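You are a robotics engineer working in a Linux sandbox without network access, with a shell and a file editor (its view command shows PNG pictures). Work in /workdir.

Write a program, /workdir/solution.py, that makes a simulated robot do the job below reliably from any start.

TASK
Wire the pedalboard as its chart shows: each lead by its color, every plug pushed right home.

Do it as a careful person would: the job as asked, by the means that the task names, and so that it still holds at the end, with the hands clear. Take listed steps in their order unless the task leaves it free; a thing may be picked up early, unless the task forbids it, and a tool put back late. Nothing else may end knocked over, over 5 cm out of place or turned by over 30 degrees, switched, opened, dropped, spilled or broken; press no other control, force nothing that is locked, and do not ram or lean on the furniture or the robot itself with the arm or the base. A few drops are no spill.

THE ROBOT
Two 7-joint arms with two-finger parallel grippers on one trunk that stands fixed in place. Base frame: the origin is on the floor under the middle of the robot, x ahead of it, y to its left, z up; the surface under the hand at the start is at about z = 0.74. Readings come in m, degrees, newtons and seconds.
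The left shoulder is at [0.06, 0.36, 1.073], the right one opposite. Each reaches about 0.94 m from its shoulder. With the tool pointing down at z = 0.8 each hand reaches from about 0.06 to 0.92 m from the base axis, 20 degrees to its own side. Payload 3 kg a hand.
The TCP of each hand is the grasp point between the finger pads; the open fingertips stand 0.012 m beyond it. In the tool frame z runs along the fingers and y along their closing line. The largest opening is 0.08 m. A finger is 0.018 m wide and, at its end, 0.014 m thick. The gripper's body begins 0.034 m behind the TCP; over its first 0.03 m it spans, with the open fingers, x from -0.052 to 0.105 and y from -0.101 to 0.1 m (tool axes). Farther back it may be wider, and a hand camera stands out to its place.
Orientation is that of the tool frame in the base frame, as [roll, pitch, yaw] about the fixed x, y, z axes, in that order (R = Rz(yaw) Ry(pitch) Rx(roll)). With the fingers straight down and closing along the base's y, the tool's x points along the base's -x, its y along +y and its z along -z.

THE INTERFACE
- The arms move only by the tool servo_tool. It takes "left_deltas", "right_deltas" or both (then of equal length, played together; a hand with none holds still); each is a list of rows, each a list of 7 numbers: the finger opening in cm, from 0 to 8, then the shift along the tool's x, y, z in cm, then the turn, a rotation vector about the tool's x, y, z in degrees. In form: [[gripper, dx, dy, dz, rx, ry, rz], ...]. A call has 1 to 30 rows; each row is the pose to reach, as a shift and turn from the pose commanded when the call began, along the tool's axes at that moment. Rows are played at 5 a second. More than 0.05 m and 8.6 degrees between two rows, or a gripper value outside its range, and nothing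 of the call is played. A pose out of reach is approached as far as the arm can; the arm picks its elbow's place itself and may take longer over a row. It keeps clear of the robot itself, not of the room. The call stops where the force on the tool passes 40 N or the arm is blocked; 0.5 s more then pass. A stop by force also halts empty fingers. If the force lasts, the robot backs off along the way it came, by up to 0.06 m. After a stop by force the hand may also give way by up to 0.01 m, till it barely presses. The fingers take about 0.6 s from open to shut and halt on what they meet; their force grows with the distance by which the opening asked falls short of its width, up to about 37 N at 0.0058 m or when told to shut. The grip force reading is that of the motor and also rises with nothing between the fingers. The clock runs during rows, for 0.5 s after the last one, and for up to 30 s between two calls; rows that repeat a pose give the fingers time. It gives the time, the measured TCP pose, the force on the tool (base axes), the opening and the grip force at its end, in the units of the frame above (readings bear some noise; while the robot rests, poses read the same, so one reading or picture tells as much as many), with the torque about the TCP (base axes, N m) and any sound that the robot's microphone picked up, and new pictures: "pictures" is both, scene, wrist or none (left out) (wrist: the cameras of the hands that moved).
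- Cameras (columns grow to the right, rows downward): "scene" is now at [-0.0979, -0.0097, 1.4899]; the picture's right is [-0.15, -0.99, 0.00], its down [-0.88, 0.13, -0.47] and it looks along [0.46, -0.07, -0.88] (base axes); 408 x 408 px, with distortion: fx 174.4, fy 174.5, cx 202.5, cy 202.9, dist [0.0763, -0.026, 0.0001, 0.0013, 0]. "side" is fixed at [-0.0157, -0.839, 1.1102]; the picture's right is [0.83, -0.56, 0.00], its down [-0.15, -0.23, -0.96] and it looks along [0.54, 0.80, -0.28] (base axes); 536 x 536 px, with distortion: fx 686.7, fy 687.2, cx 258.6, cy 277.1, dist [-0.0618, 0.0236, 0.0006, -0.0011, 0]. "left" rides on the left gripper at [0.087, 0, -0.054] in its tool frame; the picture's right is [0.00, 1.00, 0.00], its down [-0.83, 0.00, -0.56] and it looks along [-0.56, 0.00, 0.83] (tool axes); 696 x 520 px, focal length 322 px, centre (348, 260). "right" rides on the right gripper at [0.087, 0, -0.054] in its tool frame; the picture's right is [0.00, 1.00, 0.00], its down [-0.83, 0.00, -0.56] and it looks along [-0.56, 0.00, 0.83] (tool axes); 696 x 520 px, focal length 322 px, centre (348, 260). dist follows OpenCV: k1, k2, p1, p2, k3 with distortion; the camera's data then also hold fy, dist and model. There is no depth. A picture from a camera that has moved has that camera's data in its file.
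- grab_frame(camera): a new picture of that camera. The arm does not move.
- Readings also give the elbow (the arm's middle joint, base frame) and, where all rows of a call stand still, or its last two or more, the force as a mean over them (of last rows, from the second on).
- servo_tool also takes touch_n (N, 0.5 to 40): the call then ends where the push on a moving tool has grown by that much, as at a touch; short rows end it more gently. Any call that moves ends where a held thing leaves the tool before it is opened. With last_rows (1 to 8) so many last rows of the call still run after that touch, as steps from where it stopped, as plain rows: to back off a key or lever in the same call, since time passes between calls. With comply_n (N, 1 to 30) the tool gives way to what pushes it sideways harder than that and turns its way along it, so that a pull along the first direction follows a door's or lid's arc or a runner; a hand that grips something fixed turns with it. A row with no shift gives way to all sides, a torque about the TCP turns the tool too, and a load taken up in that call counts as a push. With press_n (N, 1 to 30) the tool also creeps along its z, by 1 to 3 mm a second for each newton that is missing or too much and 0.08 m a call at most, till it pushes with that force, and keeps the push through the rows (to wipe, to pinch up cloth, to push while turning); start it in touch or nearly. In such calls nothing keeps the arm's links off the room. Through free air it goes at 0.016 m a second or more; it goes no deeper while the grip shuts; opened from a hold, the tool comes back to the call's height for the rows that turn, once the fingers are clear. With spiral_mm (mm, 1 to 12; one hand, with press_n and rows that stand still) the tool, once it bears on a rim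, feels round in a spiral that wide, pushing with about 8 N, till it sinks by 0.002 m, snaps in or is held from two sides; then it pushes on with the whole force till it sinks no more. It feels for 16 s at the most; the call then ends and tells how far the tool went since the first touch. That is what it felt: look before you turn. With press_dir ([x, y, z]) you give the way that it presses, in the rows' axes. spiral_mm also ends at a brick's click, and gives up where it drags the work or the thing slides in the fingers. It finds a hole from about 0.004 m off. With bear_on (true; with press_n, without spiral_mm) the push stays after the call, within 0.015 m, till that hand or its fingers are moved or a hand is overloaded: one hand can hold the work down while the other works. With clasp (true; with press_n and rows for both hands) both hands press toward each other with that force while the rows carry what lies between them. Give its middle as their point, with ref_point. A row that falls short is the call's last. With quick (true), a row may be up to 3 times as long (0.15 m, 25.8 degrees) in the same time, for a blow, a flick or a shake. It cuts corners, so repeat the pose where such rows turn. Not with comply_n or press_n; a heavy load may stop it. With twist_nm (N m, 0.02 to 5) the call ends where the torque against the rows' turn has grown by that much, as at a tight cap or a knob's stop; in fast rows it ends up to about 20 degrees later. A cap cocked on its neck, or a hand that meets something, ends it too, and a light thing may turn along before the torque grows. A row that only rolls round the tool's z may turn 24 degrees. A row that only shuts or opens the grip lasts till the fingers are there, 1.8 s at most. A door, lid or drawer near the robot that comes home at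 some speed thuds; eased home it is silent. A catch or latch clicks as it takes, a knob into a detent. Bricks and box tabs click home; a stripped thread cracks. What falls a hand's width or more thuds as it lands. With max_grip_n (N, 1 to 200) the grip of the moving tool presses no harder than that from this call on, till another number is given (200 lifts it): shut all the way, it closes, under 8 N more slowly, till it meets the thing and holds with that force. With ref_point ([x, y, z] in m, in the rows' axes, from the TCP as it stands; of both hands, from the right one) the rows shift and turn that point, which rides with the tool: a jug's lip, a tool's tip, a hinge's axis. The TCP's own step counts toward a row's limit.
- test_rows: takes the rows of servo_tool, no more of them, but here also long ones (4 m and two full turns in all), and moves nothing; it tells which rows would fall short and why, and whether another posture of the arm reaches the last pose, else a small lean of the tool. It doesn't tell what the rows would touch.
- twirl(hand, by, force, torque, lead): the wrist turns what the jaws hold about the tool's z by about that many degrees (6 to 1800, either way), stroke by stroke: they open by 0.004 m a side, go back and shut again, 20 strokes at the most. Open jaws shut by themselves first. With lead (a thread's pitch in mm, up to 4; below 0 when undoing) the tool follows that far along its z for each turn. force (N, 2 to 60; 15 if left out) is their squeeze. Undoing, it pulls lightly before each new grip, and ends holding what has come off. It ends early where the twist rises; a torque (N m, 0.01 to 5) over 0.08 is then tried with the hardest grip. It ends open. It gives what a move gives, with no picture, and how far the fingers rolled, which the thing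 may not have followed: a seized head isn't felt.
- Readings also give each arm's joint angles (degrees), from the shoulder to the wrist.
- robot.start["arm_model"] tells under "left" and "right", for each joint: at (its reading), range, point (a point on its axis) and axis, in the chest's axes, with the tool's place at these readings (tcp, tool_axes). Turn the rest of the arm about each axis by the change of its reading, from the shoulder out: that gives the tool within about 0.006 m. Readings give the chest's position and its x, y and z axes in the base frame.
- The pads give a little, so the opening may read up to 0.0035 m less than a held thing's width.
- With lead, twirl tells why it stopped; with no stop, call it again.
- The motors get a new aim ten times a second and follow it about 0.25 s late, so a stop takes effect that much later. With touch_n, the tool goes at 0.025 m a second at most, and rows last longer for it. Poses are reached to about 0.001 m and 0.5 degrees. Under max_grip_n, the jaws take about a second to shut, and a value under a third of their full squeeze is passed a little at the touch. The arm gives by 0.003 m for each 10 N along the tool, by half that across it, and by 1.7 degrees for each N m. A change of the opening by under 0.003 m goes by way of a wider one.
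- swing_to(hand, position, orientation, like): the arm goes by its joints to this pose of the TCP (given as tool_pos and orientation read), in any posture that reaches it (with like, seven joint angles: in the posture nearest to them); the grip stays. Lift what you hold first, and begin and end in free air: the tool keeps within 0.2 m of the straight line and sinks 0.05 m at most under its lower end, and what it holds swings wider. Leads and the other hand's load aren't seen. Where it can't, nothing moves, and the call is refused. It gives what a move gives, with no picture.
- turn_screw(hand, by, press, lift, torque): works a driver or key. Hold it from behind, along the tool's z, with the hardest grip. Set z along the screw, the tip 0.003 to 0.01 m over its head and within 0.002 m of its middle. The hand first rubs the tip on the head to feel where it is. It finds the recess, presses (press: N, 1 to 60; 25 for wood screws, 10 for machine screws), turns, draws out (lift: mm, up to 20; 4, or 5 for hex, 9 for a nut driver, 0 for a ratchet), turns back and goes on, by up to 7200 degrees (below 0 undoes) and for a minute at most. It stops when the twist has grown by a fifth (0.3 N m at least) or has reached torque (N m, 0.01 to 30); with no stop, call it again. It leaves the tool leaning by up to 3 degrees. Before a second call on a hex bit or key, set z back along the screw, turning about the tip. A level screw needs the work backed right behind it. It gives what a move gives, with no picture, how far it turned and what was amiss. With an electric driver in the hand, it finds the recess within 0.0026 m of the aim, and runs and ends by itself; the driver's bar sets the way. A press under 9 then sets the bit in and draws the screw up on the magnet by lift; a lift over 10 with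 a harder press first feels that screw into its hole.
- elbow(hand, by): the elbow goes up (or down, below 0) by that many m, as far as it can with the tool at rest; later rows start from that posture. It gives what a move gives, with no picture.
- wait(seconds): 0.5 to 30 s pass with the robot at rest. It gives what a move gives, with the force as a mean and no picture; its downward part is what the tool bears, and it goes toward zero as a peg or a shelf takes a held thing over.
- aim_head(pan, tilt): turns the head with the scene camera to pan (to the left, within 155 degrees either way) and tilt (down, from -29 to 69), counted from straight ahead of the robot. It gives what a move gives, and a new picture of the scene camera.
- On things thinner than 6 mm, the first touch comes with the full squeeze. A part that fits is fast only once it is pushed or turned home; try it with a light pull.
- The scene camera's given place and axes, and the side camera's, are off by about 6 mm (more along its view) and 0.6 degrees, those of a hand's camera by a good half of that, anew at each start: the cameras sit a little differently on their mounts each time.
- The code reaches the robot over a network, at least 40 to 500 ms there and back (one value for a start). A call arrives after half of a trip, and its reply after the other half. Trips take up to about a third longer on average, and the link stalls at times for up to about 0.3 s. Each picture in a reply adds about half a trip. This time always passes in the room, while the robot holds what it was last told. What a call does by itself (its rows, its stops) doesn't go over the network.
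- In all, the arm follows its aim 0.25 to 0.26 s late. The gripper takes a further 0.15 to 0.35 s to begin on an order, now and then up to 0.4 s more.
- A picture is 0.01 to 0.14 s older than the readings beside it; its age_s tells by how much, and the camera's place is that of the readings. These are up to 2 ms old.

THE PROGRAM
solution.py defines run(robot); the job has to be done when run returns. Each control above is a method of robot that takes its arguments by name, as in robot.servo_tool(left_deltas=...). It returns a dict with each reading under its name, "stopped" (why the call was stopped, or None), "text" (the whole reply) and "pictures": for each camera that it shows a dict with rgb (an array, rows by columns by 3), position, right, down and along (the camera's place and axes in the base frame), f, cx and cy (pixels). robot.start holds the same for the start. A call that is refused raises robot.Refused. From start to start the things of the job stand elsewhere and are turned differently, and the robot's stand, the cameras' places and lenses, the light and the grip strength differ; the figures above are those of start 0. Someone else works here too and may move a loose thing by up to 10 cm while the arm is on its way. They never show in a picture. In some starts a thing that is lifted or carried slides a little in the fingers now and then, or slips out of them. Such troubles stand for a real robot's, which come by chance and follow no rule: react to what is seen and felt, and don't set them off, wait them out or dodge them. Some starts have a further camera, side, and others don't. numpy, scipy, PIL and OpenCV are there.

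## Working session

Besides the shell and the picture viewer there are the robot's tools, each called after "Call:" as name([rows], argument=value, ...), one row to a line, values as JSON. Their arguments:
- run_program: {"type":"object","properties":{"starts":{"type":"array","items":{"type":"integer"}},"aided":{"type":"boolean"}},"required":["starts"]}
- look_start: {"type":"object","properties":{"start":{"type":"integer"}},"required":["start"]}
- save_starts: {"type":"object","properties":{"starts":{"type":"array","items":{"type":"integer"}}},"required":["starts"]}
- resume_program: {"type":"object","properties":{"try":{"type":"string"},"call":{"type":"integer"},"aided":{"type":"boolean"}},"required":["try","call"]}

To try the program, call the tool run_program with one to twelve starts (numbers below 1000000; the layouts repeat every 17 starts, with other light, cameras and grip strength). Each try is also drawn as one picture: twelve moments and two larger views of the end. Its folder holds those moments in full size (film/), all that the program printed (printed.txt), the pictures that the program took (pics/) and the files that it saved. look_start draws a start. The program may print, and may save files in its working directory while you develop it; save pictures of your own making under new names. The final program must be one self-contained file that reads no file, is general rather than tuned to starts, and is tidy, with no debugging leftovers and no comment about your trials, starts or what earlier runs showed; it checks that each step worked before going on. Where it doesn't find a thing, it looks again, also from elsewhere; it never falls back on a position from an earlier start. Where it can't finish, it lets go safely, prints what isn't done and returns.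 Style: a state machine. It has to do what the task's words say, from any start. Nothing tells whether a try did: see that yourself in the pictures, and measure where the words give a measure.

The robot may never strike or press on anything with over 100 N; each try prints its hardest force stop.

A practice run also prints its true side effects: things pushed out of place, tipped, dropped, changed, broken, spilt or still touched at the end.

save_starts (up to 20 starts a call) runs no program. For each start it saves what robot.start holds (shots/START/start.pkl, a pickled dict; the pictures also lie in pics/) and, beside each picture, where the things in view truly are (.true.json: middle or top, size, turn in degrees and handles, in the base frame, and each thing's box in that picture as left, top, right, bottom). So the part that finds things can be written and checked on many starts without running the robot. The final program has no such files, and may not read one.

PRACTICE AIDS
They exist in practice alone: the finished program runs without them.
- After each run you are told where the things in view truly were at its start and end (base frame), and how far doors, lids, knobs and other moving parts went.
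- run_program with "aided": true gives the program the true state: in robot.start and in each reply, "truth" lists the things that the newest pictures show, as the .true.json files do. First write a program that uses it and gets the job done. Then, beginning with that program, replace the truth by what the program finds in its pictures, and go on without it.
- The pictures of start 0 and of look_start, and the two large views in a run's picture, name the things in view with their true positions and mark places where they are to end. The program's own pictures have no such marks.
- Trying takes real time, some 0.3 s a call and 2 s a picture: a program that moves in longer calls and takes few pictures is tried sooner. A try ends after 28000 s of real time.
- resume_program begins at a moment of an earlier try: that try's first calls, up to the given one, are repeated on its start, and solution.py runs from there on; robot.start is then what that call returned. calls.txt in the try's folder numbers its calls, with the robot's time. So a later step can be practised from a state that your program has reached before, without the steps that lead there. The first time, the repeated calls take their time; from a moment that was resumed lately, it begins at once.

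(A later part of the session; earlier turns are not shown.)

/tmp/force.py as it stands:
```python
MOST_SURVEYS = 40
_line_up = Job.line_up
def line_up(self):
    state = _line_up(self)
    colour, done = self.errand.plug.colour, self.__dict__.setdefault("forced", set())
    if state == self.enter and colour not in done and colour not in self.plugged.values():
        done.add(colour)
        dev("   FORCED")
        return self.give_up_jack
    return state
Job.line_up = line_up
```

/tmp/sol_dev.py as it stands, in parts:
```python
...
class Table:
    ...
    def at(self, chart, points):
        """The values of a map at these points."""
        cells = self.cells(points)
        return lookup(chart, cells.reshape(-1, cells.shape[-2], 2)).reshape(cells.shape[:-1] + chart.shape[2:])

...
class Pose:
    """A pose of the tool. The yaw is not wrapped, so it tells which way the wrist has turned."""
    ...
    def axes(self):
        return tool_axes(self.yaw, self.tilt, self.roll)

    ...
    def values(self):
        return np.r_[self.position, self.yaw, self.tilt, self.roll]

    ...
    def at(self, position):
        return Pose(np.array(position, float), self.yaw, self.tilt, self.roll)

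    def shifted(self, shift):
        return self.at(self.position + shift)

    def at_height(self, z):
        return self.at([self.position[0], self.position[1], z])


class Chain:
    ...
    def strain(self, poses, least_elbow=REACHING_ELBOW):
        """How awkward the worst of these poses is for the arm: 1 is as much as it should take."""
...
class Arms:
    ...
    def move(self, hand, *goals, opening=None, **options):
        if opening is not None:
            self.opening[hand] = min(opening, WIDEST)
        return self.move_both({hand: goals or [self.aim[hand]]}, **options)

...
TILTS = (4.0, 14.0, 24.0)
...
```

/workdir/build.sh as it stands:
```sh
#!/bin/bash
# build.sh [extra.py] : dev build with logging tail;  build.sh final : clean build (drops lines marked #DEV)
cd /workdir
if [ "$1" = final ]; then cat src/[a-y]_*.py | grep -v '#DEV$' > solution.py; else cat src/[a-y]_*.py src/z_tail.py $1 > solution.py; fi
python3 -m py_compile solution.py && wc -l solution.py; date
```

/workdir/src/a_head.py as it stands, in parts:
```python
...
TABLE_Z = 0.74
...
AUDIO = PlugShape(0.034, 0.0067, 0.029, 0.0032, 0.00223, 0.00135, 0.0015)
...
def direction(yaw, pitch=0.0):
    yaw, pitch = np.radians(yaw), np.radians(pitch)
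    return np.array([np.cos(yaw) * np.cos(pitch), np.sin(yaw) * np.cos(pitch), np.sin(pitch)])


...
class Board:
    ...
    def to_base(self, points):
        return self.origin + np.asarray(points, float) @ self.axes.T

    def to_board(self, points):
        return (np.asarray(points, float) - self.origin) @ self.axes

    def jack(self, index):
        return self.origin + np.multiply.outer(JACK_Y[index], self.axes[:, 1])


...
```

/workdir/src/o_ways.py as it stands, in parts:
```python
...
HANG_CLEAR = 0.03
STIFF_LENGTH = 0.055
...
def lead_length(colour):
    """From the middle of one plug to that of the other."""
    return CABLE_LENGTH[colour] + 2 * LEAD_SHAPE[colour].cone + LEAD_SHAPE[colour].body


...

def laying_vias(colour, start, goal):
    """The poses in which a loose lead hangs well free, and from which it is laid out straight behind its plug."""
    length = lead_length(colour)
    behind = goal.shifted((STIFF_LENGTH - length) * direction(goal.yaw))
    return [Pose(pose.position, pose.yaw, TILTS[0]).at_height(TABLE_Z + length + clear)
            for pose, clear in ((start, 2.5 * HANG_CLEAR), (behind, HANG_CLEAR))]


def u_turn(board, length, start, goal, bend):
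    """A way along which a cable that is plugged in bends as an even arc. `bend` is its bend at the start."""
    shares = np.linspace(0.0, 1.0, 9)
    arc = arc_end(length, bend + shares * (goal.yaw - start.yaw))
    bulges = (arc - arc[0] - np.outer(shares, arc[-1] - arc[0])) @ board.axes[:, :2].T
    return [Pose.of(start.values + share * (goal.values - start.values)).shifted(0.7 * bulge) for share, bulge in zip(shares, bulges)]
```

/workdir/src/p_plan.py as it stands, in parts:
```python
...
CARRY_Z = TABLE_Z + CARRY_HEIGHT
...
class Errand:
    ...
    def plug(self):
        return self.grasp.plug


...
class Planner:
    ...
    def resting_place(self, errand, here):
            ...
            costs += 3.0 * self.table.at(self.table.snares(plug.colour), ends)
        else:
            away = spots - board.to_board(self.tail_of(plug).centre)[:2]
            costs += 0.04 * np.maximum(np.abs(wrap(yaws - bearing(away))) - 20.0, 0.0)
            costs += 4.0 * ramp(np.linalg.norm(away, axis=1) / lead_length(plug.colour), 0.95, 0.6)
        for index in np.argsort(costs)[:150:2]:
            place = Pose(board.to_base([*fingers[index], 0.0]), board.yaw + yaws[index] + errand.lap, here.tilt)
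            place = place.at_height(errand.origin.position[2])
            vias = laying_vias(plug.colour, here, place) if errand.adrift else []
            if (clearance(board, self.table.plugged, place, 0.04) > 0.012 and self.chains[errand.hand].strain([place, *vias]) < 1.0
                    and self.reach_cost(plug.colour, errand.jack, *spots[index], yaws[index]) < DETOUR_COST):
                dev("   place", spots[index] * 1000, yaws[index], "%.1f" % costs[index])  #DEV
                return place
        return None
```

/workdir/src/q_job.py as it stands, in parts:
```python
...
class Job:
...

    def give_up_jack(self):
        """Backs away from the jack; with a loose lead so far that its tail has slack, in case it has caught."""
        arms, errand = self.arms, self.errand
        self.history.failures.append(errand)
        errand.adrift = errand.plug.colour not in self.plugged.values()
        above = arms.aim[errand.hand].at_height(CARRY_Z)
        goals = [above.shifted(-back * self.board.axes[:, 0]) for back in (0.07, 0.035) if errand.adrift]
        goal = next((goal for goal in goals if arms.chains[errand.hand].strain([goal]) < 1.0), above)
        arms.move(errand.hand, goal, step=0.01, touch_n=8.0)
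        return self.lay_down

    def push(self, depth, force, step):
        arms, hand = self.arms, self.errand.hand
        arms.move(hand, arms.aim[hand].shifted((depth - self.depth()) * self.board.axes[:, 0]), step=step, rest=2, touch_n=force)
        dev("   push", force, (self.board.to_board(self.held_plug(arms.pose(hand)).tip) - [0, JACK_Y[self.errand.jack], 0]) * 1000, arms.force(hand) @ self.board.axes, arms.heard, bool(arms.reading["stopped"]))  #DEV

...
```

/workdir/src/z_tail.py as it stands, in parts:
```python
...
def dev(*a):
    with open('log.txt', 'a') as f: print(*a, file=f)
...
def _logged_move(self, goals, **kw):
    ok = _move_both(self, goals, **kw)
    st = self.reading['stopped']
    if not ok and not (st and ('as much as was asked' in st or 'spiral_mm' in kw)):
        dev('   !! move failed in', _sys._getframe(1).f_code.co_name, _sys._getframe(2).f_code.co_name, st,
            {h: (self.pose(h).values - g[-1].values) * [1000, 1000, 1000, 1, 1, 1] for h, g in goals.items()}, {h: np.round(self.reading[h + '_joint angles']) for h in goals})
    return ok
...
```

```bash
cd /workdir && cp -r src /tmp/src_039 && python3 - <<'EOF'
import re
p='src/o_ways.py'; s=open(p).read()
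old=s[s.index('def laying_vias'):s.index('def u_turn')]
new='''def laying_vias(board, colour, start, goal):
    """The poses in which a loose lead hangs well free, near the board, and from which it is laid out straight behind its plug."""
    length = lead_length(colour)
    free = start.at(board.to_base([-0.1, board.to_board(start.position)[1], 0.0]))
    behind = goal.shifted((STIFF_LENGTH - length) * direction(goal.yaw))
    return [Pose(pose.position, pose.yaw, TILTS[0]).at_height(TABLE_Z + length + clear)
            for pose, clear in ((free, 2.5 * HANG_CLEAR), (behind, HANG_CLEAR))]


'''
s=s.replace(old,new); open(p,'w').write(s)
p='src/p_plan.py'; s=open(p).read()
s=s.replace('laying_vias(colour, start, goal)','laying_vias(board, colour, start, goal)').replace('laying_vias(plug.colour, here, place)','laying_vias(board, plug.colour, here, place)')
open(p,'w').write(s)
p='src/q_job.py'; s=open(p).read()
old=s[s.index('    def give_up_jack'):s.index('    def push(self')]
new='''    def give_up_jack(self):
        """Backs away from the jack. A loose lead gets slack, in case its tail has caught; a stiff one less, since it shoves."""
        arms, errand = self.arms, self.errand
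        self.history.failures.append(errand)
        errand.adrift = errand.plug.colour not in self.plugged.values()
        above = arms.aim[errand.hand].at_height(CARRY_Z)
        backs = (0.025,) if errand.plug.shape is AUDIO else (0.07, 0.035)
        goals = [above.shifted(-back * self.board.axes[:, 0]) for back in backs if errand.adrift]
        goal = next((goal for goal in goals if arms.chains[errand.hand].strain([goal]) < 1.0), above)
        arms.move(errand.hand, goal, step=0.01, touch_n=8.0)
        return self.lay_down

'''
s=s.replace(old,new); open(p,'w').write(s)
p='src/z_tail.py'; s=open(p).read()
s=s.replace("    st = self.reading['stopped']\n","    st = self.reading['stopped']\n    if self.heard and 'snap' not in self.heard and self.heard.replace('None', ''): dev('   !! heard', self.heard, self.reading['time'])\n")
open(p,'w').write(s)
EOF
grep -n "def shape" -A3 src/d_plugs.py; grep -n "AUDIO" src/a_head.py | head -3; ./build.sh /tmp/force.py
```

```text
14:    def shape(self):
15-        return LEAD_SHAPE[self.colour]
16-
17-    @property
43:AUDIO = PlugShape(0.034, 0.0067, 0.029, 0.0032, 0.00223, 0.00135, 0.0015)
45:LEAD_SHAPE = {"orange": AUDIO, "blue": AUDIO, "green": AUDIO, "white": DC, "purple": DC, "red": DC}
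50:JACKS = (("fuzz in", 0.256, AUDIO), ("fuzz out", 0.194, AUDIO),
2322 solution.py
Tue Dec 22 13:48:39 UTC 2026
```

Call:
run_program(starts=[148,131,137,143])

```text
start 148: the program ran to its end; ended at 1968 s after 541 calls; force stops 0; side effects: none; picture: runs/040_start148/film.png
truly, at the start (base frame, m): orange lead middle [0.386, 0.096, 0.744]; orange plug middle [0.381, 0.221, 0.747], turned 3.0 degrees; orange plug middle [0.39, -0.028, 0.747], turned -179.0 degrees; white lead middle [0.465, -0.141, 0.744]; white plug middle [0.43, 0.026, 0.745], turned -173.0 degrees; white plug middle [0.484, -0.31, 0.745], turned -2.0 degrees; blue lead middle [0.446, 0.087, 0.744]; blue plug middle [0.452, 0.276, 0.747], turned 173.0 degrees; blue plug middle [0.438, -0.102, 0.747], turned -11.0 degrees; red lead middle [0.468, -0.061, 0.743]; red plug middle [0.49, 0.144, 0.745], turned 171.0 degrees; red plug middle [0.438, -0.264, 0.745], turned -8.0 degrees; green lead middle [0.522, 0.117, 0.744]; green plug middle [0.523, 0.242, 0.747], turned 180.0 degrees; green plug middle [0.518, -0.007, 0.747], turned -3.0 degrees; purple lead middle [0.532, -0.068, 0.743]
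truly, at the end (base frame, m): orange lead middle [0.511, 0.177, 0.779]; orange plug middle [0.586, 0.205, 0.786], turned -85.0 degrees; orange plug middle [0.589, 0.16, 0.786], turned -87.0 degrees; white lead middle [0.506, 0.041, 0.765]; white plug middle [0.583, 0.129, 0.786], turned -86.0 degrees; white plug middle [0.591, -0.027, 0.786], turned -88.0 degrees; blue lead middle [0.501, 0.008, 0.765]; blue plug middle [0.601, -0.075, 0.786], turned -86.0 degrees; blue plug middle [0.592, 0.098, 0.786], turned -87.0 degrees; red lead middle [0.501, -0.109, 0.766]; red plug middle [0.601, -0.214, 0.786], turned 93.0 degrees; red plug middle [0.589, 0.011, 0.786], turned 93.0 degrees; green lead middle [0.529, -0.165, 0.782]; green plug middle [0.607, -0.183, 0.786], turned 94.0 degrees; green plug middle [0.604, -0.137, 0.786], turned 93.0 degrees; purple lead middle [0.51, -0.025, 0.765]
The pedalboard is wired as its chart shows.

start 131: the program ran to its end; ended at 1945 s after 511 calls; force stops 0; side effects: none; picture: runs/040_start131/film.png
truly, at the start (base frame, m): orange lead middle [0.386, 0.096, 0.744]; orange plug middle [0.381, 0.221, 0.747], turned 3.0 degrees; orange plug middle [0.39, -0.028, 0.747], turned -179.0 degrees; white lead middle [0.465, -0.141, 0.744]; white plug middle [0.43, 0.026, 0.745], turned -173.0 degrees; white plug middle [0.484, -0.31, 0.745], turned -2.0 degrees; blue lead middle [0.446, 0.087, 0.744]; blue plug middle [0.452, 0.276, 0.747], turned 173.0 degrees; blue plug middle [0.438, -0.102, 0.747], turned -11.0 degrees; red lead middle [0.468, -0.061, 0.743]; red plug middle [0.49, 0.144, 0.745], turned 171.0 degrees; red plug middle [0.438, -0.264, 0.745], turned -8.0 degrees; green lead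 middle [0.522, 0.117, 0.744]; green plug middle [0.523, 0.242, 0.747], turned 180.0 degrees; green plug middle [0.518, -0.007, 0.747], turned -3.0 degrees; purple lead middle [0.532, -0.068, 0.743]
truly, at the end (base frame, m): orange lead middle [0.511, 0.177, 0.779]; orange plug middle [0.586, 0.205, 0.786], turned -87.0 degrees; orange plug middle [0.589, 0.16, 0.786], turned -88.0 degrees; white lead middle [0.506, 0.051, 0.765]; white plug middle [0.591, -0.027, 0.786], turned -87.0 degrees; white plug middle [0.583, 0.129, 0.786], turned -90.0 degrees; blue lead middle [0.501, 0.008, 0.764]; blue plug middle [0.601, -0.075, 0.786], turned -82.0 degrees; blue plug middle [0.592, 0.098, 0.786], turned -88.0 degrees; red lead middle [0.502, -0.107, 0.763]; red plug middle [0.589, 0.011, 0.786], turned 92.0 degrees; red plug middle [0.601, -0.214, 0.786], turned -88.0 degrees; green lead middle [0.53, -0.164, 0.778]; green plug middle [0.607, -0.182, 0.786], turned -87.0 degrees; green plug middle [0.604, -0.137, 0.786], turned -88.0 degrees; purple lead middle [0.51, -0.027, 0.762]
The pedalboard is wired as its chart shows.

start 137: the program ran to its end; ended at 1779 s after 493 calls; force stops 0; side effects: none; picture: runs/040_start137/film.png
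truly, at the start (base frame, m): orange lead middle [0.334, 0.064, 0.744]; orange plug middle [0.341, 0.188, 0.747], turned -3.0 degrees; orange plug middle [0.325, -0.06, 0.747], turned 175.0 degrees; white lead middle [0.37, -0.044, 0.743]; white plug middle [0.376, 0.127, 0.745], turned 177.0 degrees; white plug middle [0.365, -0.215, 0.745], turned -1.0 degrees; blue lead middle [0.396, 0.053, 0.743]; blue plug middle [0.391, 0.242, 0.747], turned 135.0 degrees; blue plug middle [0.402, -0.136, 0.747], turned 146.0 degrees; red lead middle [0.426, -0.039, 0.743]; red plug middle [0.434, 0.167, 0.745], turned 177.0 degrees; red plug middle [0.419, -0.245, 0.745], turned -1.0 degrees; green lead middle [0.465, 0.127, 0.744]; green plug middle [0.472, 0.252, 0.747], turned 177.0 degrees; green plug middle [0.461, 0.003, 0.747], turned -2.0 degrees; purple lead middle [0.468, -0.072, 0.743]
truly, at the end (base frame, m): orange lead middle [0.462, 0.124, 0.779]; orange plug middle [0.533, 0.16, 0.786], turned -80.0 degrees; orange plug middle [0.54, 0.115, 0.786], turned -82.0 degrees; white lead middle [0.466, -0.003, 0.772]; white plug middle [0.563, -0.071, 0.786], turned 99.0 degrees; white plug middle [0.538, 0.083, 0.786], turned 99.0 degrees; blue lead middle [0.468, -0.046, 0.767]; blue plug middle [0.55, 0.053, 0.786], turned -80.0 degrees; blue plug middle [0.578, -0.118, 0.786], turned -81.0 degrees; red lead middle [0.483, -0.161, 0.761]; red plug middle [0.557, -0.033, 0.786], turned -81.0 degrees; red plug middle [0.592, -0.256, 0.786], turned -81.0 degrees; green lead middle [0.515, -0.21, 0.779]; green plug middle [0.587, -0.179, 0.786], turned -81.0 degrees; green plug middle [0.594, -0.224, 0.786], turned 101.0 degrees; purple lead middle [0.483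, -0.081, 0.762]
The pedalboard is wired as its chart shows.

start 143: the program ran to its end; ended at 2008 s after 554 calls; force stops 0; side effects: none; picture: runs/040_start143/film.png
truly, at the start (base frame, m): orange lead middle [0.386, 0.138, 0.744]; orange plug middle [0.393, 0.262, 0.747], turned -3.0 degrees; orange plug middle [0.376, 0.013, 0.747], turned 175.0 degrees; white lead middle [0.407, -0.029, 0.743]; white plug middle [0.428, 0.141, 0.745], turned 172.0 degrees; white plug middle [0.388, -0.199, 0.745], turned -6.0 degrees; blue lead middle [0.457, 0.055, 0.743]; blue plug middle [0.457, 0.245, 0.747], turned 148.0 degrees; blue plug middle [0.457, -0.134, 0.747], turned 129.0 degrees; red lead middle [0.528, 0.086, 0.743]; red plug middle [0.557, 0.29, 0.745], turned 171.0 degrees; red plug middle [0.499, -0.118, 0.745], turned -7.0 degrees; green lead middle [0.514, 0.136, 0.744]; green plug middle [0.52, 0.261, 0.747], turned 177.0 degrees; green plug middle [0.511, 0.012, 0.747], turned -1.0 degrees; purple lead middle [0.538, -0.065, 0.743]
truly, at the end (base frame, m): orange lead middle [0.549, 0.208, 0.779]; orange plug middle [0.622, 0.178, 0.786], turned -95.0 degrees; orange plug middle [0.626, 0.223, 0.786], turned -96.0 degrees; white lead middle [0.523, 0.077, 0.765]; white plug middle [0.612, 0.148, 0.786], turned 88.0 degrees; white plug middle [0.598, -0.007, 0.786], turned -95.0 degrees; blue lead middle [0.513, 0.036, 0.764]; blue plug middle [0.616, 0.117, 0.786], turned -95.0 degrees; blue plug middle [0.6, -0.056, 0.786], turned -97.0 degrees; red lead middle [0.503, -0.074, 0.758]; red plug middle [0.58, -0.193, 0.786], turned -96.0 degrees; red plug middle [0.601, 0.031, 0.786], turned -95.0 degrees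; green lead middle [0.518, -0.127, 0.781]; green plug middle [0.59, -0.163, 0.786], turned 85.0 degrees; green plug middle [0.594, -0.118, 0.786], turned 84.0 degrees; purple lead middle [0.517, 0.003, 0.763]
The pedalboard is wired as its chart shows.
```

```bash
cd /workdir && grep -h "!!" runs/040_*/log.txt | cut -c1-200 | sort | uniq -c | head -20; grep -c FORCED runs/040_*/log.txt; ./build.sh final; grep -n -i "dev(\|#DEV\|pickle\|open(\|debug\|TODO\|trial\|earlier run\|start [0-9]" solution.py; python3 -m pyflakes solution.py 2>&1 | head; awk 'length>140' solution.py | wc -l; cp solution.py cand_041.py; rm -rf /tmp/src_041; cp -r src /tmp/src_041; df -h /workdir | tail -1
```

```text
      1    !! heard pop 1529.3
      1    !! heard pop 1620.8
      1    !! swing refused left it found no way there; nothing moved
runs/040_start131/log.txt:6
runs/040_start137/log.txt:6
runs/040_start143/log.txt:6
runs/040_start148/log.txt:6
2229 solution.py
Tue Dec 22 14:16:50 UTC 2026
337:        trial = Board(*values[:3], np.degrees(values[3]))
338:        return trial, np.vstack([view.project(trial.jack(index)) - pixels for view, index, pixels in sightings])
python3.13: No module named pyflakes
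0
/dev/vda        252G  2.7G   79G   4% /
```

```bash
cd /workdir && sed -i 's/\btrial\b/fitted/g' src/b_board.py && sed -n 100,122p src/b_board.py && ./build.sh final && cp solution.py cand_041.py && rm -rf /tmp/src_041 && cp -r src /tmp/src_041
```

```text
def adjust(sightings, board, camera=None):
    """Fits the board's pose, and the camera's mounting if one is given, to sighted jacks.

    Returns the board and the median miss in pixels.
    """
    sightings = [(view, [i for i, _ in found], np.array([p for _, p in found])) for view, found in sightings if found]
    start = np.r_[board.origin, np.radians(board.yaw)]
    spread = np.array([0.02, 0.02, 0.004, 0.05] if camera else [0.004, 0.004, 0.0003, 0.006])
    if camera:
        start, spread = np.r_[start, np.zeros(6)], np.r_[spread, [0.004] * 3, [0.008] * 3]

    def misses(x):
        values = start + x * spread
        if camera:
            camera.correct(values[4:])
        fitted = Board(*values[:3], np.degrees(values[3]))
        return fitted, np.vstack([view.project(fitted.jack(index)) - pixels for view, index, pixels in sightings])

    fit = least_squares(lambda x: np.r_[misses(x)[1].ravel() / 0.3, x], np.zeros(len(start)), loss="soft_l1")
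    board, miss = misses(fit.x)
    return board, float(np.median(np.linalg.norm(miss, axis=1)))

2229 solution.py
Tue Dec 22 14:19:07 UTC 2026
```

Call:
run_program(starts=[153,154,157,158,159,160,161,162,163,165])

```text
start 153: the program ran to its end; ended at 1132 s after 399 calls; force stops 0; side effects: none; picture: runs/041_start153/film.png
truly, at the start (base frame, m): orange lead middle [0.287, 0.031, 0.744]; orange plug middle [0.281, 0.155, 0.747], turned 3.0 degrees; orange plug middle [0.292, -0.093, 0.747], turned -178.0 degrees; white lead middle [0.316, -0.12, 0.743]; white plug middle [0.32, 0.051, 0.745], turned 178.0 degrees; white plug middle [0.314, -0.291, 0.745], turned 0.0 degrees; blue lead middle [0.352, -0.054, 0.743]; blue plug middle [0.347, 0.136, 0.747], turned 140.0 degrees; blue plug middle [0.357, -0.243, 0.747], turned 135.0 degrees; red lead middle [0.39, -0.17, 0.743]; red plug middle [0.373, 0.035, 0.745], turned -176.0 degrees; red plug middle [0.408, -0.376, 0.745], turned 6.0 degrees; green lead middle [0.482, -0.056, 0.746]; green plug middle [0.477, 0.069, 0.747], turned 1.0 degrees; green plug middle [0.494, -0.18, 0.747], turned -170.0 degrees; purple lead middle [0.468, -0.186, 0.743]
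truly, at the end (base frame, m): orange lead middle [0.461, 0.082, 0.78]; orange plug middle [0.539, 0.1, 0.786], turned -91.0 degrees; orange plug middle [0.536, 0.055, 0.786], turned -96.0 degrees; white lead middle [0.436, -0.048, 0.774]; white plug middle [0.527, 0.025, 0.786], turned 86.0 degrees; white plug middle [0.517, -0.131, 0.786], turned -96.0 degrees; blue lead middle [0.428, -0.088, 0.77]; blue plug middle [0.521, -0.18, 0.786], turned 51.0 degrees; blue plug middle [0.532, -0.007, 0.786], turned 88.0 degrees; red lead middle [0.42, -0.2, 0.76]; red plug middle [0.519, -0.093, 0.786], turned -91.0 degrees; red plug middle [0.504, -0.317, 0.786], turned 93.0 degrees; green lead middle [0.439, -0.256, 0.78]; green plug middle [0.517, -0.242, 0.786], turned -94.0 degrees; green plug middle [0.514, -0.287, 0.786], turned -95.0 degrees; purple lead middle [0.436, -0.129, 0.762]
The pedalboard is wired as its chart shows.

start 154: the program ran to its end; ended at 1190 s after 350 calls; force stops 0; side effects: none; picture: runs/041_start154/film.png
truly, at the start (base frame, m): orange lead middle [0.334, 0.064, 0.744]; orange plug middle [0.341, 0.188, 0.747], turned -3.0 degrees; orange plug middle [0.325, -0.06, 0.747], turned 175.0 degrees; white lead middle [0.37, -0.044, 0.743]; white plug middle [0.376, 0.127, 0.745], turned 177.0 degrees; white plug middle [0.365, -0.215, 0.745], turned -1.0 degrees; blue lead middle [0.396, 0.053, 0.743]; blue plug middle [0.391, 0.242, 0.747], turned 135.0 degrees; blue plug middle [0.402, -0.136, 0.747], turned 146.0 degrees; red lead middle [0.426, -0.039, 0.743]; red plug middle [0.434, 0.167, 0.745], turned 177.0 degrees; red plug middle [0.419, -0.245, 0.745], turned -1.0 degrees; green lead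 middle [0.465, 0.127, 0.744]; green plug middle [0.472, 0.252, 0.747], turned 177.0 degrees; green plug middle [0.461, 0.003, 0.747], turned -2.0 degrees; purple lead middle [0.468, -0.072, 0.743]
truly, at the end (base frame, m): orange lead middle [0.462, 0.124, 0.779]; orange plug middle [0.533, 0.16, 0.786], turned -81.0 degrees; orange plug middle [0.541, 0.115, 0.786], turned -81.0 degrees; white lead middle [0.466, -0.009, 0.772]; white plug middle [0.538, 0.082, 0.786], turned 78.0 degrees; white plug middle [0.563, -0.071, 0.786], turned -84.0 degrees; blue lead middle [0.468, -0.047, 0.77]; blue plug middle [0.55, 0.054, 0.786], turned -70.0 degrees; blue plug middle [0.578, -0.118, 0.786], turned -82.0 degrees; red lead middle [0.484, -0.16, 0.761]; red plug middle [0.557, -0.033, 0.786], turned -79.0 degrees; red plug middle [0.592, -0.256, 0.786], turned -176.0 degrees; green lead middle [0.515, -0.21, 0.781]; green plug middle [0.587, -0.179, 0.786], turned -80.0 degrees; green plug middle [0.594, -0.224, 0.786], turned 101.0 degrees; purple lead middle [0.483, -0.086, 0.762]
The pedalboard is wired as its chart shows.

start 157: the program ran to its end; ended at 1051 s after 350 calls; force stops 0; side effects: none; picture: runs/041_start157/film.png
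truly, at the start (base frame, m): orange lead middle [0.379, -0.006, 0.744]; orange plug middle [0.382, 0.119, 0.747], turned -1.0 degrees; orange plug middle [0.375, -0.13, 0.747], turned 177.0 degrees; white lead middle [0.419, -0.117, 0.743]; white plug middle [0.431, 0.054, 0.745], turned 175.0 degrees; white plug middle [0.408, -0.287, 0.745], turned -3.0 degrees; blue lead middle [0.453, 0.011, 0.743]; blue plug middle [0.443, 0.2, 0.747], turned 131.0 degrees; blue plug middle [0.462, -0.178, 0.747], turned 151.0 degrees; red lead middle [0.541, -0.006, 0.743]; red plug middle [0.569, 0.198, 0.745], turned 171.0 degrees; red plug middle [0.515, -0.211, 0.745], turned -6.0 degrees; green lead middle [0.506, 0.101, 0.744]; green plug middle [0.51, 0.225, 0.747], turned 178.0 degrees; green plug middle [0.504, -0.024, 0.747], turned -1.0 degrees; purple lead middle [0.578, -0.161, 0.743]
truly, at the end (base frame, m): orange lead middle [0.538, 0.093, 0.78]; orange plug middle [0.614, 0.116, 0.786], turned -89.0 degrees; orange plug middle [0.614, 0.071, 0.786], turned -93.0 degrees; white lead middle [0.52, -0.038, 0.774]; white plug middle [0.607, 0.04, 0.786], turned -86.0 degrees; white plug middle [0.605, -0.116, 0.786], turned -91.0 degrees; blue lead middle [0.515, -0.078, 0.774]; blue plug middle [0.612, -0.165, 0.786], turned -91.0 degrees; blue plug middle [0.614, 0.009, 0.786], turned -90.0 degrees; red lead middle [0.514, -0.191, 0.76]; red plug middle [0.606, -0.078, 0.786], turned -85.0 degrees; red plug middle [0.604, -0.303, 0.786], turned 93.0 degrees; green lead middle [0.535, -0.246, 0.783]; green plug middle [0.612, -0.227, 0.786], turned -89.0 degrees; green plug middle [0.612, -0.272, 0.786], turned 92.0 degrees; purple lead middle [0.524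, -0.118, 0.763]
The pedalboard is wired as its chart shows.

start 158: the program ran to its end; ended at 1030 s after 359 calls; force stops 0; side effects: none; picture: runs/041_start158/film.png
truly, at the start (base frame, m): orange lead middle [0.45, 0.158, 0.744]; orange plug middle [0.467, 0.281, 0.747], turned -7.0 degrees; orange plug middle [0.431, 0.034, 0.747], turned 171.0 degrees; white lead middle [0.495, -0.111, 0.743]; white plug middle [0.482, 0.06, 0.745], turned -177.0 degrees; white plug middle [0.509, -0.282, 0.745], turned 6.0 degrees; blue lead middle [0.507, 0.105, 0.743]; blue plug middle [0.507, 0.294, 0.747], turned 148.0 degrees; blue plug middle [0.507, -0.084, 0.747], turned 129.0 degrees; red lead middle [0.538, 0.113, 0.743]; red plug middle [0.539, 0.319, 0.745], turned 179.0 degrees; red plug middle [0.539, -0.093, 0.745], turned 1.0 degrees; green lead middle [0.62, 0.133, 0.744]; green plug middle [0.615, 0.257, 0.747], turned -178.0 degrees; green plug middle [0.626, 0.008, 0.747], turned 3.0 degrees; purple lead middle [0.586, -0.045, 0.743]
truly, at the end (base frame, m): orange lead middle [0.582, 0.211, 0.78]; orange plug middle [0.656, 0.241, 0.786], turned -84.0 degrees; orange plug middle [0.66, 0.196, 0.786], turned -86.0 degrees; white lead middle [0.576, 0.08, 0.774]; white plug middle [0.655, 0.164, 0.786], turned -29.0 degrees; white plug middle [0.668, 0.009, 0.786], turned -89.0 degrees; blue lead middle [0.574, 0.038, 0.77]; blue plug middle [0.679, -0.039, 0.786], turned 91.0 degrees; blue plug middle [0.665, 0.134, 0.786], turned 96.0 degrees; red lead middle [0.582, -0.073, 0.762]; red plug middle [0.665, 0.047, 0.786], turned -84.0 degrees; red plug middle [0.683, -0.178, 0.786], turned 102.0 degrees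; green lead middle [0.61, -0.127, 0.78]; green plug middle [0.684, -0.101, 0.786], turned -85.0 degrees; green plug middle [0.688, -0.146, 0.786], turned -88.0 degrees; purple lead middle [0.587, 0.001, 0.763]
The pedalboard is wired as its chart shows.

start 159: the program ran to its end; ended at 1196 s after 373 calls; force stops 0; side effects: none; picture: runs/041_start159/film.png
truly, at the start (base frame, m): orange lead middle [0.352, 0.072, 0.745]; orange plug middle [0.353, 0.197, 0.747], turned 179.0 degrees; orange plug middle [0.367, -0.051, 0.747], turned 7.0 degrees; white lead middle [0.337, -0.089, 0.743]; white plug middle [0.322, 0.081, 0.745], turned -176.0 degrees; white plug middle [0.355, -0.26, 0.745], turned 6.0 degrees; blue lead middle [0.4, 0.066, 0.743]; blue plug middle [0.392, 0.255, 0.747], turned 141.0 degrees; blue plug middle [0.409, -0.123, 0.747], turned 137.0 degrees; red lead middle [0.464, 0.063, 0.743]; red plug middle [0.456, 0.269, 0.745], turned -179.0 degrees; red plug middle [0.474, -0.143, 0.745], turned 4.0 degrees; green lead middle [0.506, 0.127, 0.744]; green plug middle [0.502, 0.251, 0.747], turned -178.0 degrees; green plug middle [0.513, 0.003, 0.747], turned 3.0 degrees; purple lead middle [0.489, -0.086, 0.743]
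truly, at the end (base frame, m): orange lead middle [0.466, 0.153, 0.781]; orange plug middle [0.54, 0.184, 0.786], turned -85.0 degrees; orange plug middle [0.544, 0.139, 0.786], turned -85.0 degrees; white lead middle [0.461, 0.023, 0.773]; white plug middle [0.539, 0.108, 0.786], turned 88.0 degrees; white plug middle [0.553, -0.047, 0.786], turned -89.0 degrees; blue lead middle [0.459, -0.017, 0.77]; blue plug middle [0.549, 0.078, 0.786], turned -73.0 degrees; blue plug middle [0.564, -0.096, 0.786], turned -87.0 degrees; red lead middle [0.469, -0.129, 0.759]; red plug middle [0.569, -0.234, 0.786], turned -82.0 degrees; red plug middle [0.549, -0.01, 0.786], turned -91.0 degrees; green lead middle [0.495, -0.182, 0.783]; green plug middle [0.57, -0.157, 0.786], turned -86.0 degrees; green plug middle [0.574, -0.202, 0.786], turned -84.0 degrees; purple lead middle [0.471, -0.057, 0.765]
The pedalboard is wired as its chart shows.

start 160: the program ran to its end; ended at 1207 s after 388 calls; force stops 0; side effects: none; picture: runs/041_start160/film.png
truly, at the start (base frame, m): orange lead middle [0.386, 0.138, 0.744]; orange plug middle [0.393, 0.262, 0.747], turned -3.0 degrees; orange plug middle [0.376, 0.013, 0.747], turned 175.0 degrees; white lead middle [0.407, -0.029, 0.743]; white plug middle [0.428, 0.141, 0.745], turned 172.0 degrees; white plug middle [0.388, -0.199, 0.745], turned -6.0 degrees; blue lead middle [0.457, 0.055, 0.743]; blue plug middle [0.457, 0.245, 0.747], turned 148.0 degrees; blue plug middle [0.457, -0.134, 0.747], turned 129.0 degrees; red lead middle [0.528, 0.086, 0.743]; red plug middle [0.557, 0.29, 0.745], turned 171.0 degrees; red plug middle [0.499, -0.118, 0.745], turned -7.0 degrees; green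 lead middle [0.514, 0.136, 0.744]; green plug middle [0.52, 0.261, 0.747], turned 177.0 degrees; green plug middle [0.511, 0.012, 0.747], turned -1.0 degrees; purple lead middle [0.538, -0.065, 0.743]
truly, at the end (base frame, m): orange lead middle [0.548, 0.207, 0.779]; orange plug middle [0.622, 0.178, 0.786], turned 80.0 degrees; orange plug middle [0.626, 0.223, 0.786], turned -98.0 degrees; white lead middle [0.519, 0.078, 0.774]; white plug middle [0.612, 0.148, 0.786], turned 85.0 degrees; white plug middle [0.598, -0.007, 0.786], turned -98.0 degrees; blue lead middle [0.511, 0.039, 0.77]; blue plug middle [0.6, -0.056, 0.786], turned -85.0 degrees; blue plug middle [0.616, 0.117, 0.786], turned 86.0 degrees; red lead middle [0.5, -0.072, 0.761]; red plug middle [0.58, -0.193, 0.786], turned -96.0 degrees; red plug middle [0.601, 0.031, 0.786], turned -96.0 degrees; green lead middle [0.517, -0.13, 0.78]; green plug middle [0.59, -0.163, 0.786], turned 83.0 degrees; green plug middle [0.594, -0.118, 0.786], turned 84.0 degrees; purple lead middle [0.516, -0.002, 0.763]
The pedalboard is wired as its chart shows.

start 161: the program ran to its end; ended at 1097 s after 349 calls; force stops 0; side effects: none; picture: runs/041_start161/film.png
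truly, at the start (base frame, m): orange lead middle [0.302, 0.113, 0.744]; orange plug middle [0.308, 0.238, 0.747], turned -2.0 degrees; orange plug middle [0.294, -0.011, 0.747], turned 176.0 degrees; white lead middle [0.319, -0.071, 0.743]; white plug middle [0.325, 0.1, 0.745], turned 177.0 degrees; white plug middle [0.315, -0.242, 0.745], turned -1.0 degrees; blue lead middle [0.354, 0.055, 0.743]; blue plug middle [0.351, 0.244, 0.747], turned 129.0 degrees; blue plug middle [0.357, -0.135, 0.747], turned 149.0 degrees; red lead middle [0.387, -0.01, 0.743]; red plug middle [0.388, 0.196, 0.745], turned 179.0 degrees; red plug middle [0.388, -0.216, 0.745], turned 1.0 degrees; green lead middle [0.417, 0.105, 0.744]; green plug middle [0.418, 0.23, 0.747], turned 179.0 degrees; green plug middle [0.418, -0.02, 0.747], turned 1.0 degrees; purple lead middle [0.443, -0.075, 0.743]
truly, at the end (base frame, m): orange lead middle [0.408, 0.142, 0.779]; orange plug middle [0.48, 0.176, 0.786], turned -81.0 degrees; orange plug middle [0.486, 0.131, 0.786], turned -82.0 degrees; white lead middle [0.408, 0.011, 0.773]; white plug middle [0.483, 0.1, 0.786], turned -60.0 degrees; white plug middle [0.503, -0.055, 0.786], turned -83.0 degrees; blue lead middle [0.408, -0.029, 0.77]; blue plug middle [0.494, 0.07, 0.786], turned -76.0 degrees; blue plug middle [0.517, -0.103, 0.786], turned -83.0 degrees; red lead middle [0.421, -0.143, 0.761]; red plug middle [0.498, -0.017, 0.786], turned -81.0 degrees; red plug middle [0.528, -0.24, 0.786], turned 103.0 degrees; green lead middle [0.452, -0.193, 0.78]; green plug middle [0.525, -0.164, 0.786], turned -82.0 degrees; green plug middle [0.531, -0.209, 0.786], turned 99.0 degrees; purple lead middle [0.424, -0.071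, 0.762]
The pedalboard is wired as its chart shows.

start 162: the program ran to its end; ended at 1040 s after 351 calls; force stops 0; side effects: none; picture: runs/041_start162/film.png
truly, at the start (base frame, m): orange lead middle [0.403, 0.149, 0.744]; orange plug middle [0.42, 0.273, 0.747], turned -9.0 degrees; orange plug middle [0.39, 0.025, 0.747], turned 175.0 degrees; white lead middle [0.418, -0.074, 0.743]; white plug middle [0.446, 0.094, 0.745], turned 167.0 degrees; white plug middle [0.415, -0.245, 0.745], turned 3.0 degrees; blue lead middle [0.457, 0.105, 0.743]; blue plug middle [0.457, 0.295, 0.747], turned 36.0 degrees; blue plug middle [0.457, -0.084, 0.747], turned 150.0 degrees; red lead middle [0.492, -0.076, 0.743]; red plug middle [0.49, 0.131, 0.745], turned 180.0 degrees; red plug middle [0.496, -0.282, 0.745], turned 2.0 degrees; green lead middle [0.517, 0.155, 0.744]; green plug middle [0.518, 0.28, 0.747], turned 179.0 degrees; green plug middle [0.518, 0.031, 0.747], turned 1.0 degrees; purple lead middle [0.53, -0.028, 0.743]
truly, at the end (base frame, m): orange lead middle [0.545, 0.26, 0.779]; orange plug middle [0.619, 0.231, 0.786], turned 82.0 degrees; orange plug middle [0.623, 0.276, 0.786], turned -98.0 degrees; white lead middle [0.517, 0.13, 0.769]; white plug middle [0.609, 0.201, 0.786], turned -94.0 degrees; white plug middle [0.594, 0.046, 0.786], turned 89.0 degrees; blue lead middle [0.509, 0.093, 0.767]; blue plug middle [0.613, 0.17, 0.786], turned -79.0 degrees; blue plug middle [0.596, -0.004, 0.786], turned -97.0 degrees; red lead middle [0.495, -0.019, 0.761]; red plug middle [0.576, -0.14, 0.786], turned 80.0 degrees; red plug middle [0.597, 0.084, 0.786], turned -117.0 degrees; green lead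 middle [0.512, -0.082, 0.779]; green plug middle [0.59, -0.065, 0.786], turned 83.0 degrees; green plug middle [0.586, -0.11, 0.786], turned -97.0 degrees; purple lead middle [0.512, 0.047, 0.762]
The pedalboard is wired as its chart shows.

start 163: the program ran to its end; ended at 1135 s after 361 calls; force stops 0; side effects: none; picture: runs/041_start163/film.png
truly, at the start (base frame, m): orange lead middle [0.438, 0.213, 0.744]; orange plug middle [0.431, 0.337, 0.747], turned 4.0 degrees; orange plug middle [0.443, 0.089, 0.747], turned -178.0 degrees; white lead middle [0.452, 0.081, 0.743]; white plug middle [0.464, 0.252, 0.745], turned 177.0 degrees; white plug middle [0.441, -0.09, 0.745], turned -3.0 degrees; blue lead middle [0.482, 0.144, 0.743]; blue plug middle [0.469, 0.333, 0.747], turned 23.0 degrees; blue plug middle [0.494, -0.045, 0.747], turned 173.0 degrees; red lead middle [0.53, 0.189, 0.743]; red plug middle [0.515, 0.394, 0.745], turned -175.0 degrees; red plug middle [0.508, -0.014, 0.745], turned -12.0 degrees; green lead middle [0.572, 0.215, 0.744]; green plug middle [0.586, 0.339, 0.747], turned 173.0 degrees; green plug middle [0.561, 0.091, 0.747], turned -4.0 degrees; purple lead middle [0.572, 0.005, 0.743]
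truly, at the end (base frame, m): orange lead middle [0.56, 0.302, 0.78]; orange plug middle [0.637, 0.323, 0.786], turned -90.0 degrees; orange plug middle [0.635, 0.278, 0.786], turned -92.0 degrees; white lead middle [0.539, 0.17, 0.77]; white plug middle [0.626, 0.247, 0.786], turned -92.0 degrees; white plug middle [0.62, 0.091, 0.786], turned 84.0 degrees; blue lead middle [0.532, 0.132, 0.767]; blue plug middle [0.626, 0.042, 0.786], turned 75.0 degrees; blue plug middle [0.632, 0.216, 0.786], turned 90.0 degrees; red lead middle [0.526, 0.02, 0.761]; red plug middle [0.622, 0.129, 0.786], turned 83.0 degrees; red plug middle [0.613, -0.096, 0.786], turned -93.0 degrees; green lead middle [0.546, -0.042, 0.784]; green plug middle [0.622, -0.065, 0.786], turned -92.0 degrees; green plug middle [0.623, -0.02, 0.786], turned -91.0 degrees; purple lead middle [0.54, 0.093, 0.762]
The pedalboard is wired as its chart shows.

start 165: the program ran to its end; ended at 1147 s after 381 calls; force stops 0; side effects: none; picture: runs/041_start165/film.png
truly, at the start (base frame, m): orange lead middle [0.386, 0.096, 0.744]; orange plug middle [0.381, 0.221, 0.747], turned 3.0 degrees; orange plug middle [0.39, -0.028, 0.747], turned -179.0 degrees; white lead middle [0.465, -0.141, 0.744]; white plug middle [0.43, 0.026, 0.745], turned -173.0 degrees; white plug middle [0.484, -0.31, 0.745], turned -2.0 degrees; blue lead middle [0.446, 0.087, 0.744]; blue plug middle [0.452, 0.276, 0.747], turned 173.0 degrees; blue plug middle [0.438, -0.102, 0.747], turned -11.0 degrees; red lead middle [0.468, -0.061, 0.743]; red plug middle [0.49, 0.144, 0.745], turned 171.0 degrees; red plug middle [0.438, -0.264, 0.745], turned -8.0 degrees; green lead middle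 [0.522, 0.117, 0.744]; green plug middle [0.523, 0.242, 0.747], turned 180.0 degrees; green plug middle [0.518, -0.007, 0.747], turned -3.0 degrees; purple lead middle [0.532, -0.068, 0.743]
truly, at the end (base frame, m): orange lead middle [0.512, 0.177, 0.779]; orange plug middle [0.589, 0.16, 0.786], turned 93.0 degrees; orange plug middle [0.586, 0.205, 0.786], turned 94.0 degrees; white lead middle [0.502, 0.046, 0.773]; white plug middle [0.583, 0.129, 0.786], turned -73.0 degrees; white plug middle [0.591, -0.027, 0.786], turned -90.0 degrees; blue lead middle [0.499, 0.006, 0.77]; blue plug middle [0.592, 0.098, 0.786], turned -86.0 degrees; blue plug middle [0.601, -0.075, 0.786], turned -89.0 degrees; red lead middle [0.503, -0.104, 0.763]; red plug middle [0.589, 0.011, 0.786], turned -86.0 degrees; red plug middle [0.601, -0.213, 0.786], turned 99.0 degrees; green lead middle [0.529, -0.164, 0.786]; green plug middle [0.604, -0.137, 0.786], turned 92.0 degrees; green plug middle [0.607, -0.182, 0.786], turned 93.0 degrees; purple lead middle [0.511, -0.033, 0.762]
The pedalboard is wired as its chart shows.
```

```bash
cd /workdir && cp solution.py best_041.py && cat tools/ends.py && python3 tools/ends.py 041; ls view; cat runs/041_*/printed.txt | sort | uniq -c
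```

```text
"""ends.py RUN : the row of jacks in the last pictures of each start of a batch (works on final builds too)"""
import sys,glob,json,re,cv2,numpy as np
rows=[]
for d in sorted(glob.glob('/workdir/runs/%s_start*'%sys.argv[1]),key=lambda d:int(d.split('start')[-1])):
    parts=[]
    for h in ('left','right'):
        f=sorted(glob.glob(d+'/pics/*_%s.png'%h),key=lambda f:int(re.findall(r'(\d+)_\w+\.png',f)[0]))[-1]
        im=cv2.imread(f)[::-1,::-1].astype(np.float32)
        im=np.clip(255*(im/np.percentile(im.reshape(-1,3),75,axis=0)/1.25)**.8,0,255).astype(np.uint8)
        im=im[150:235,240:560] if h=='left' else im[150:235,140:460]
        parts.append(cv2.resize(im,None,fx=2.6,fy=2.6,interpolation=cv2.INTER_CUBIC))
    row=np.hstack(parts); cv2.putText(row,d.split('start')[-1],(4,200),0,0.9,(0,0,255),2); rows.append(row)
for k in range(0,len(rows),5): cv2.imwrite('/workdir/view/e%d.png'%(k//5),np.vstack(rows[k:k+5]))
a.png
b.png
e0.png
e1.png
layouts.png
sheet0.png
sheet12.png
sheet15.png
sheet3.png
sheet6.png
sheet9.png
sides.png
     10 The pedalboard is wired as its chart shows.
```

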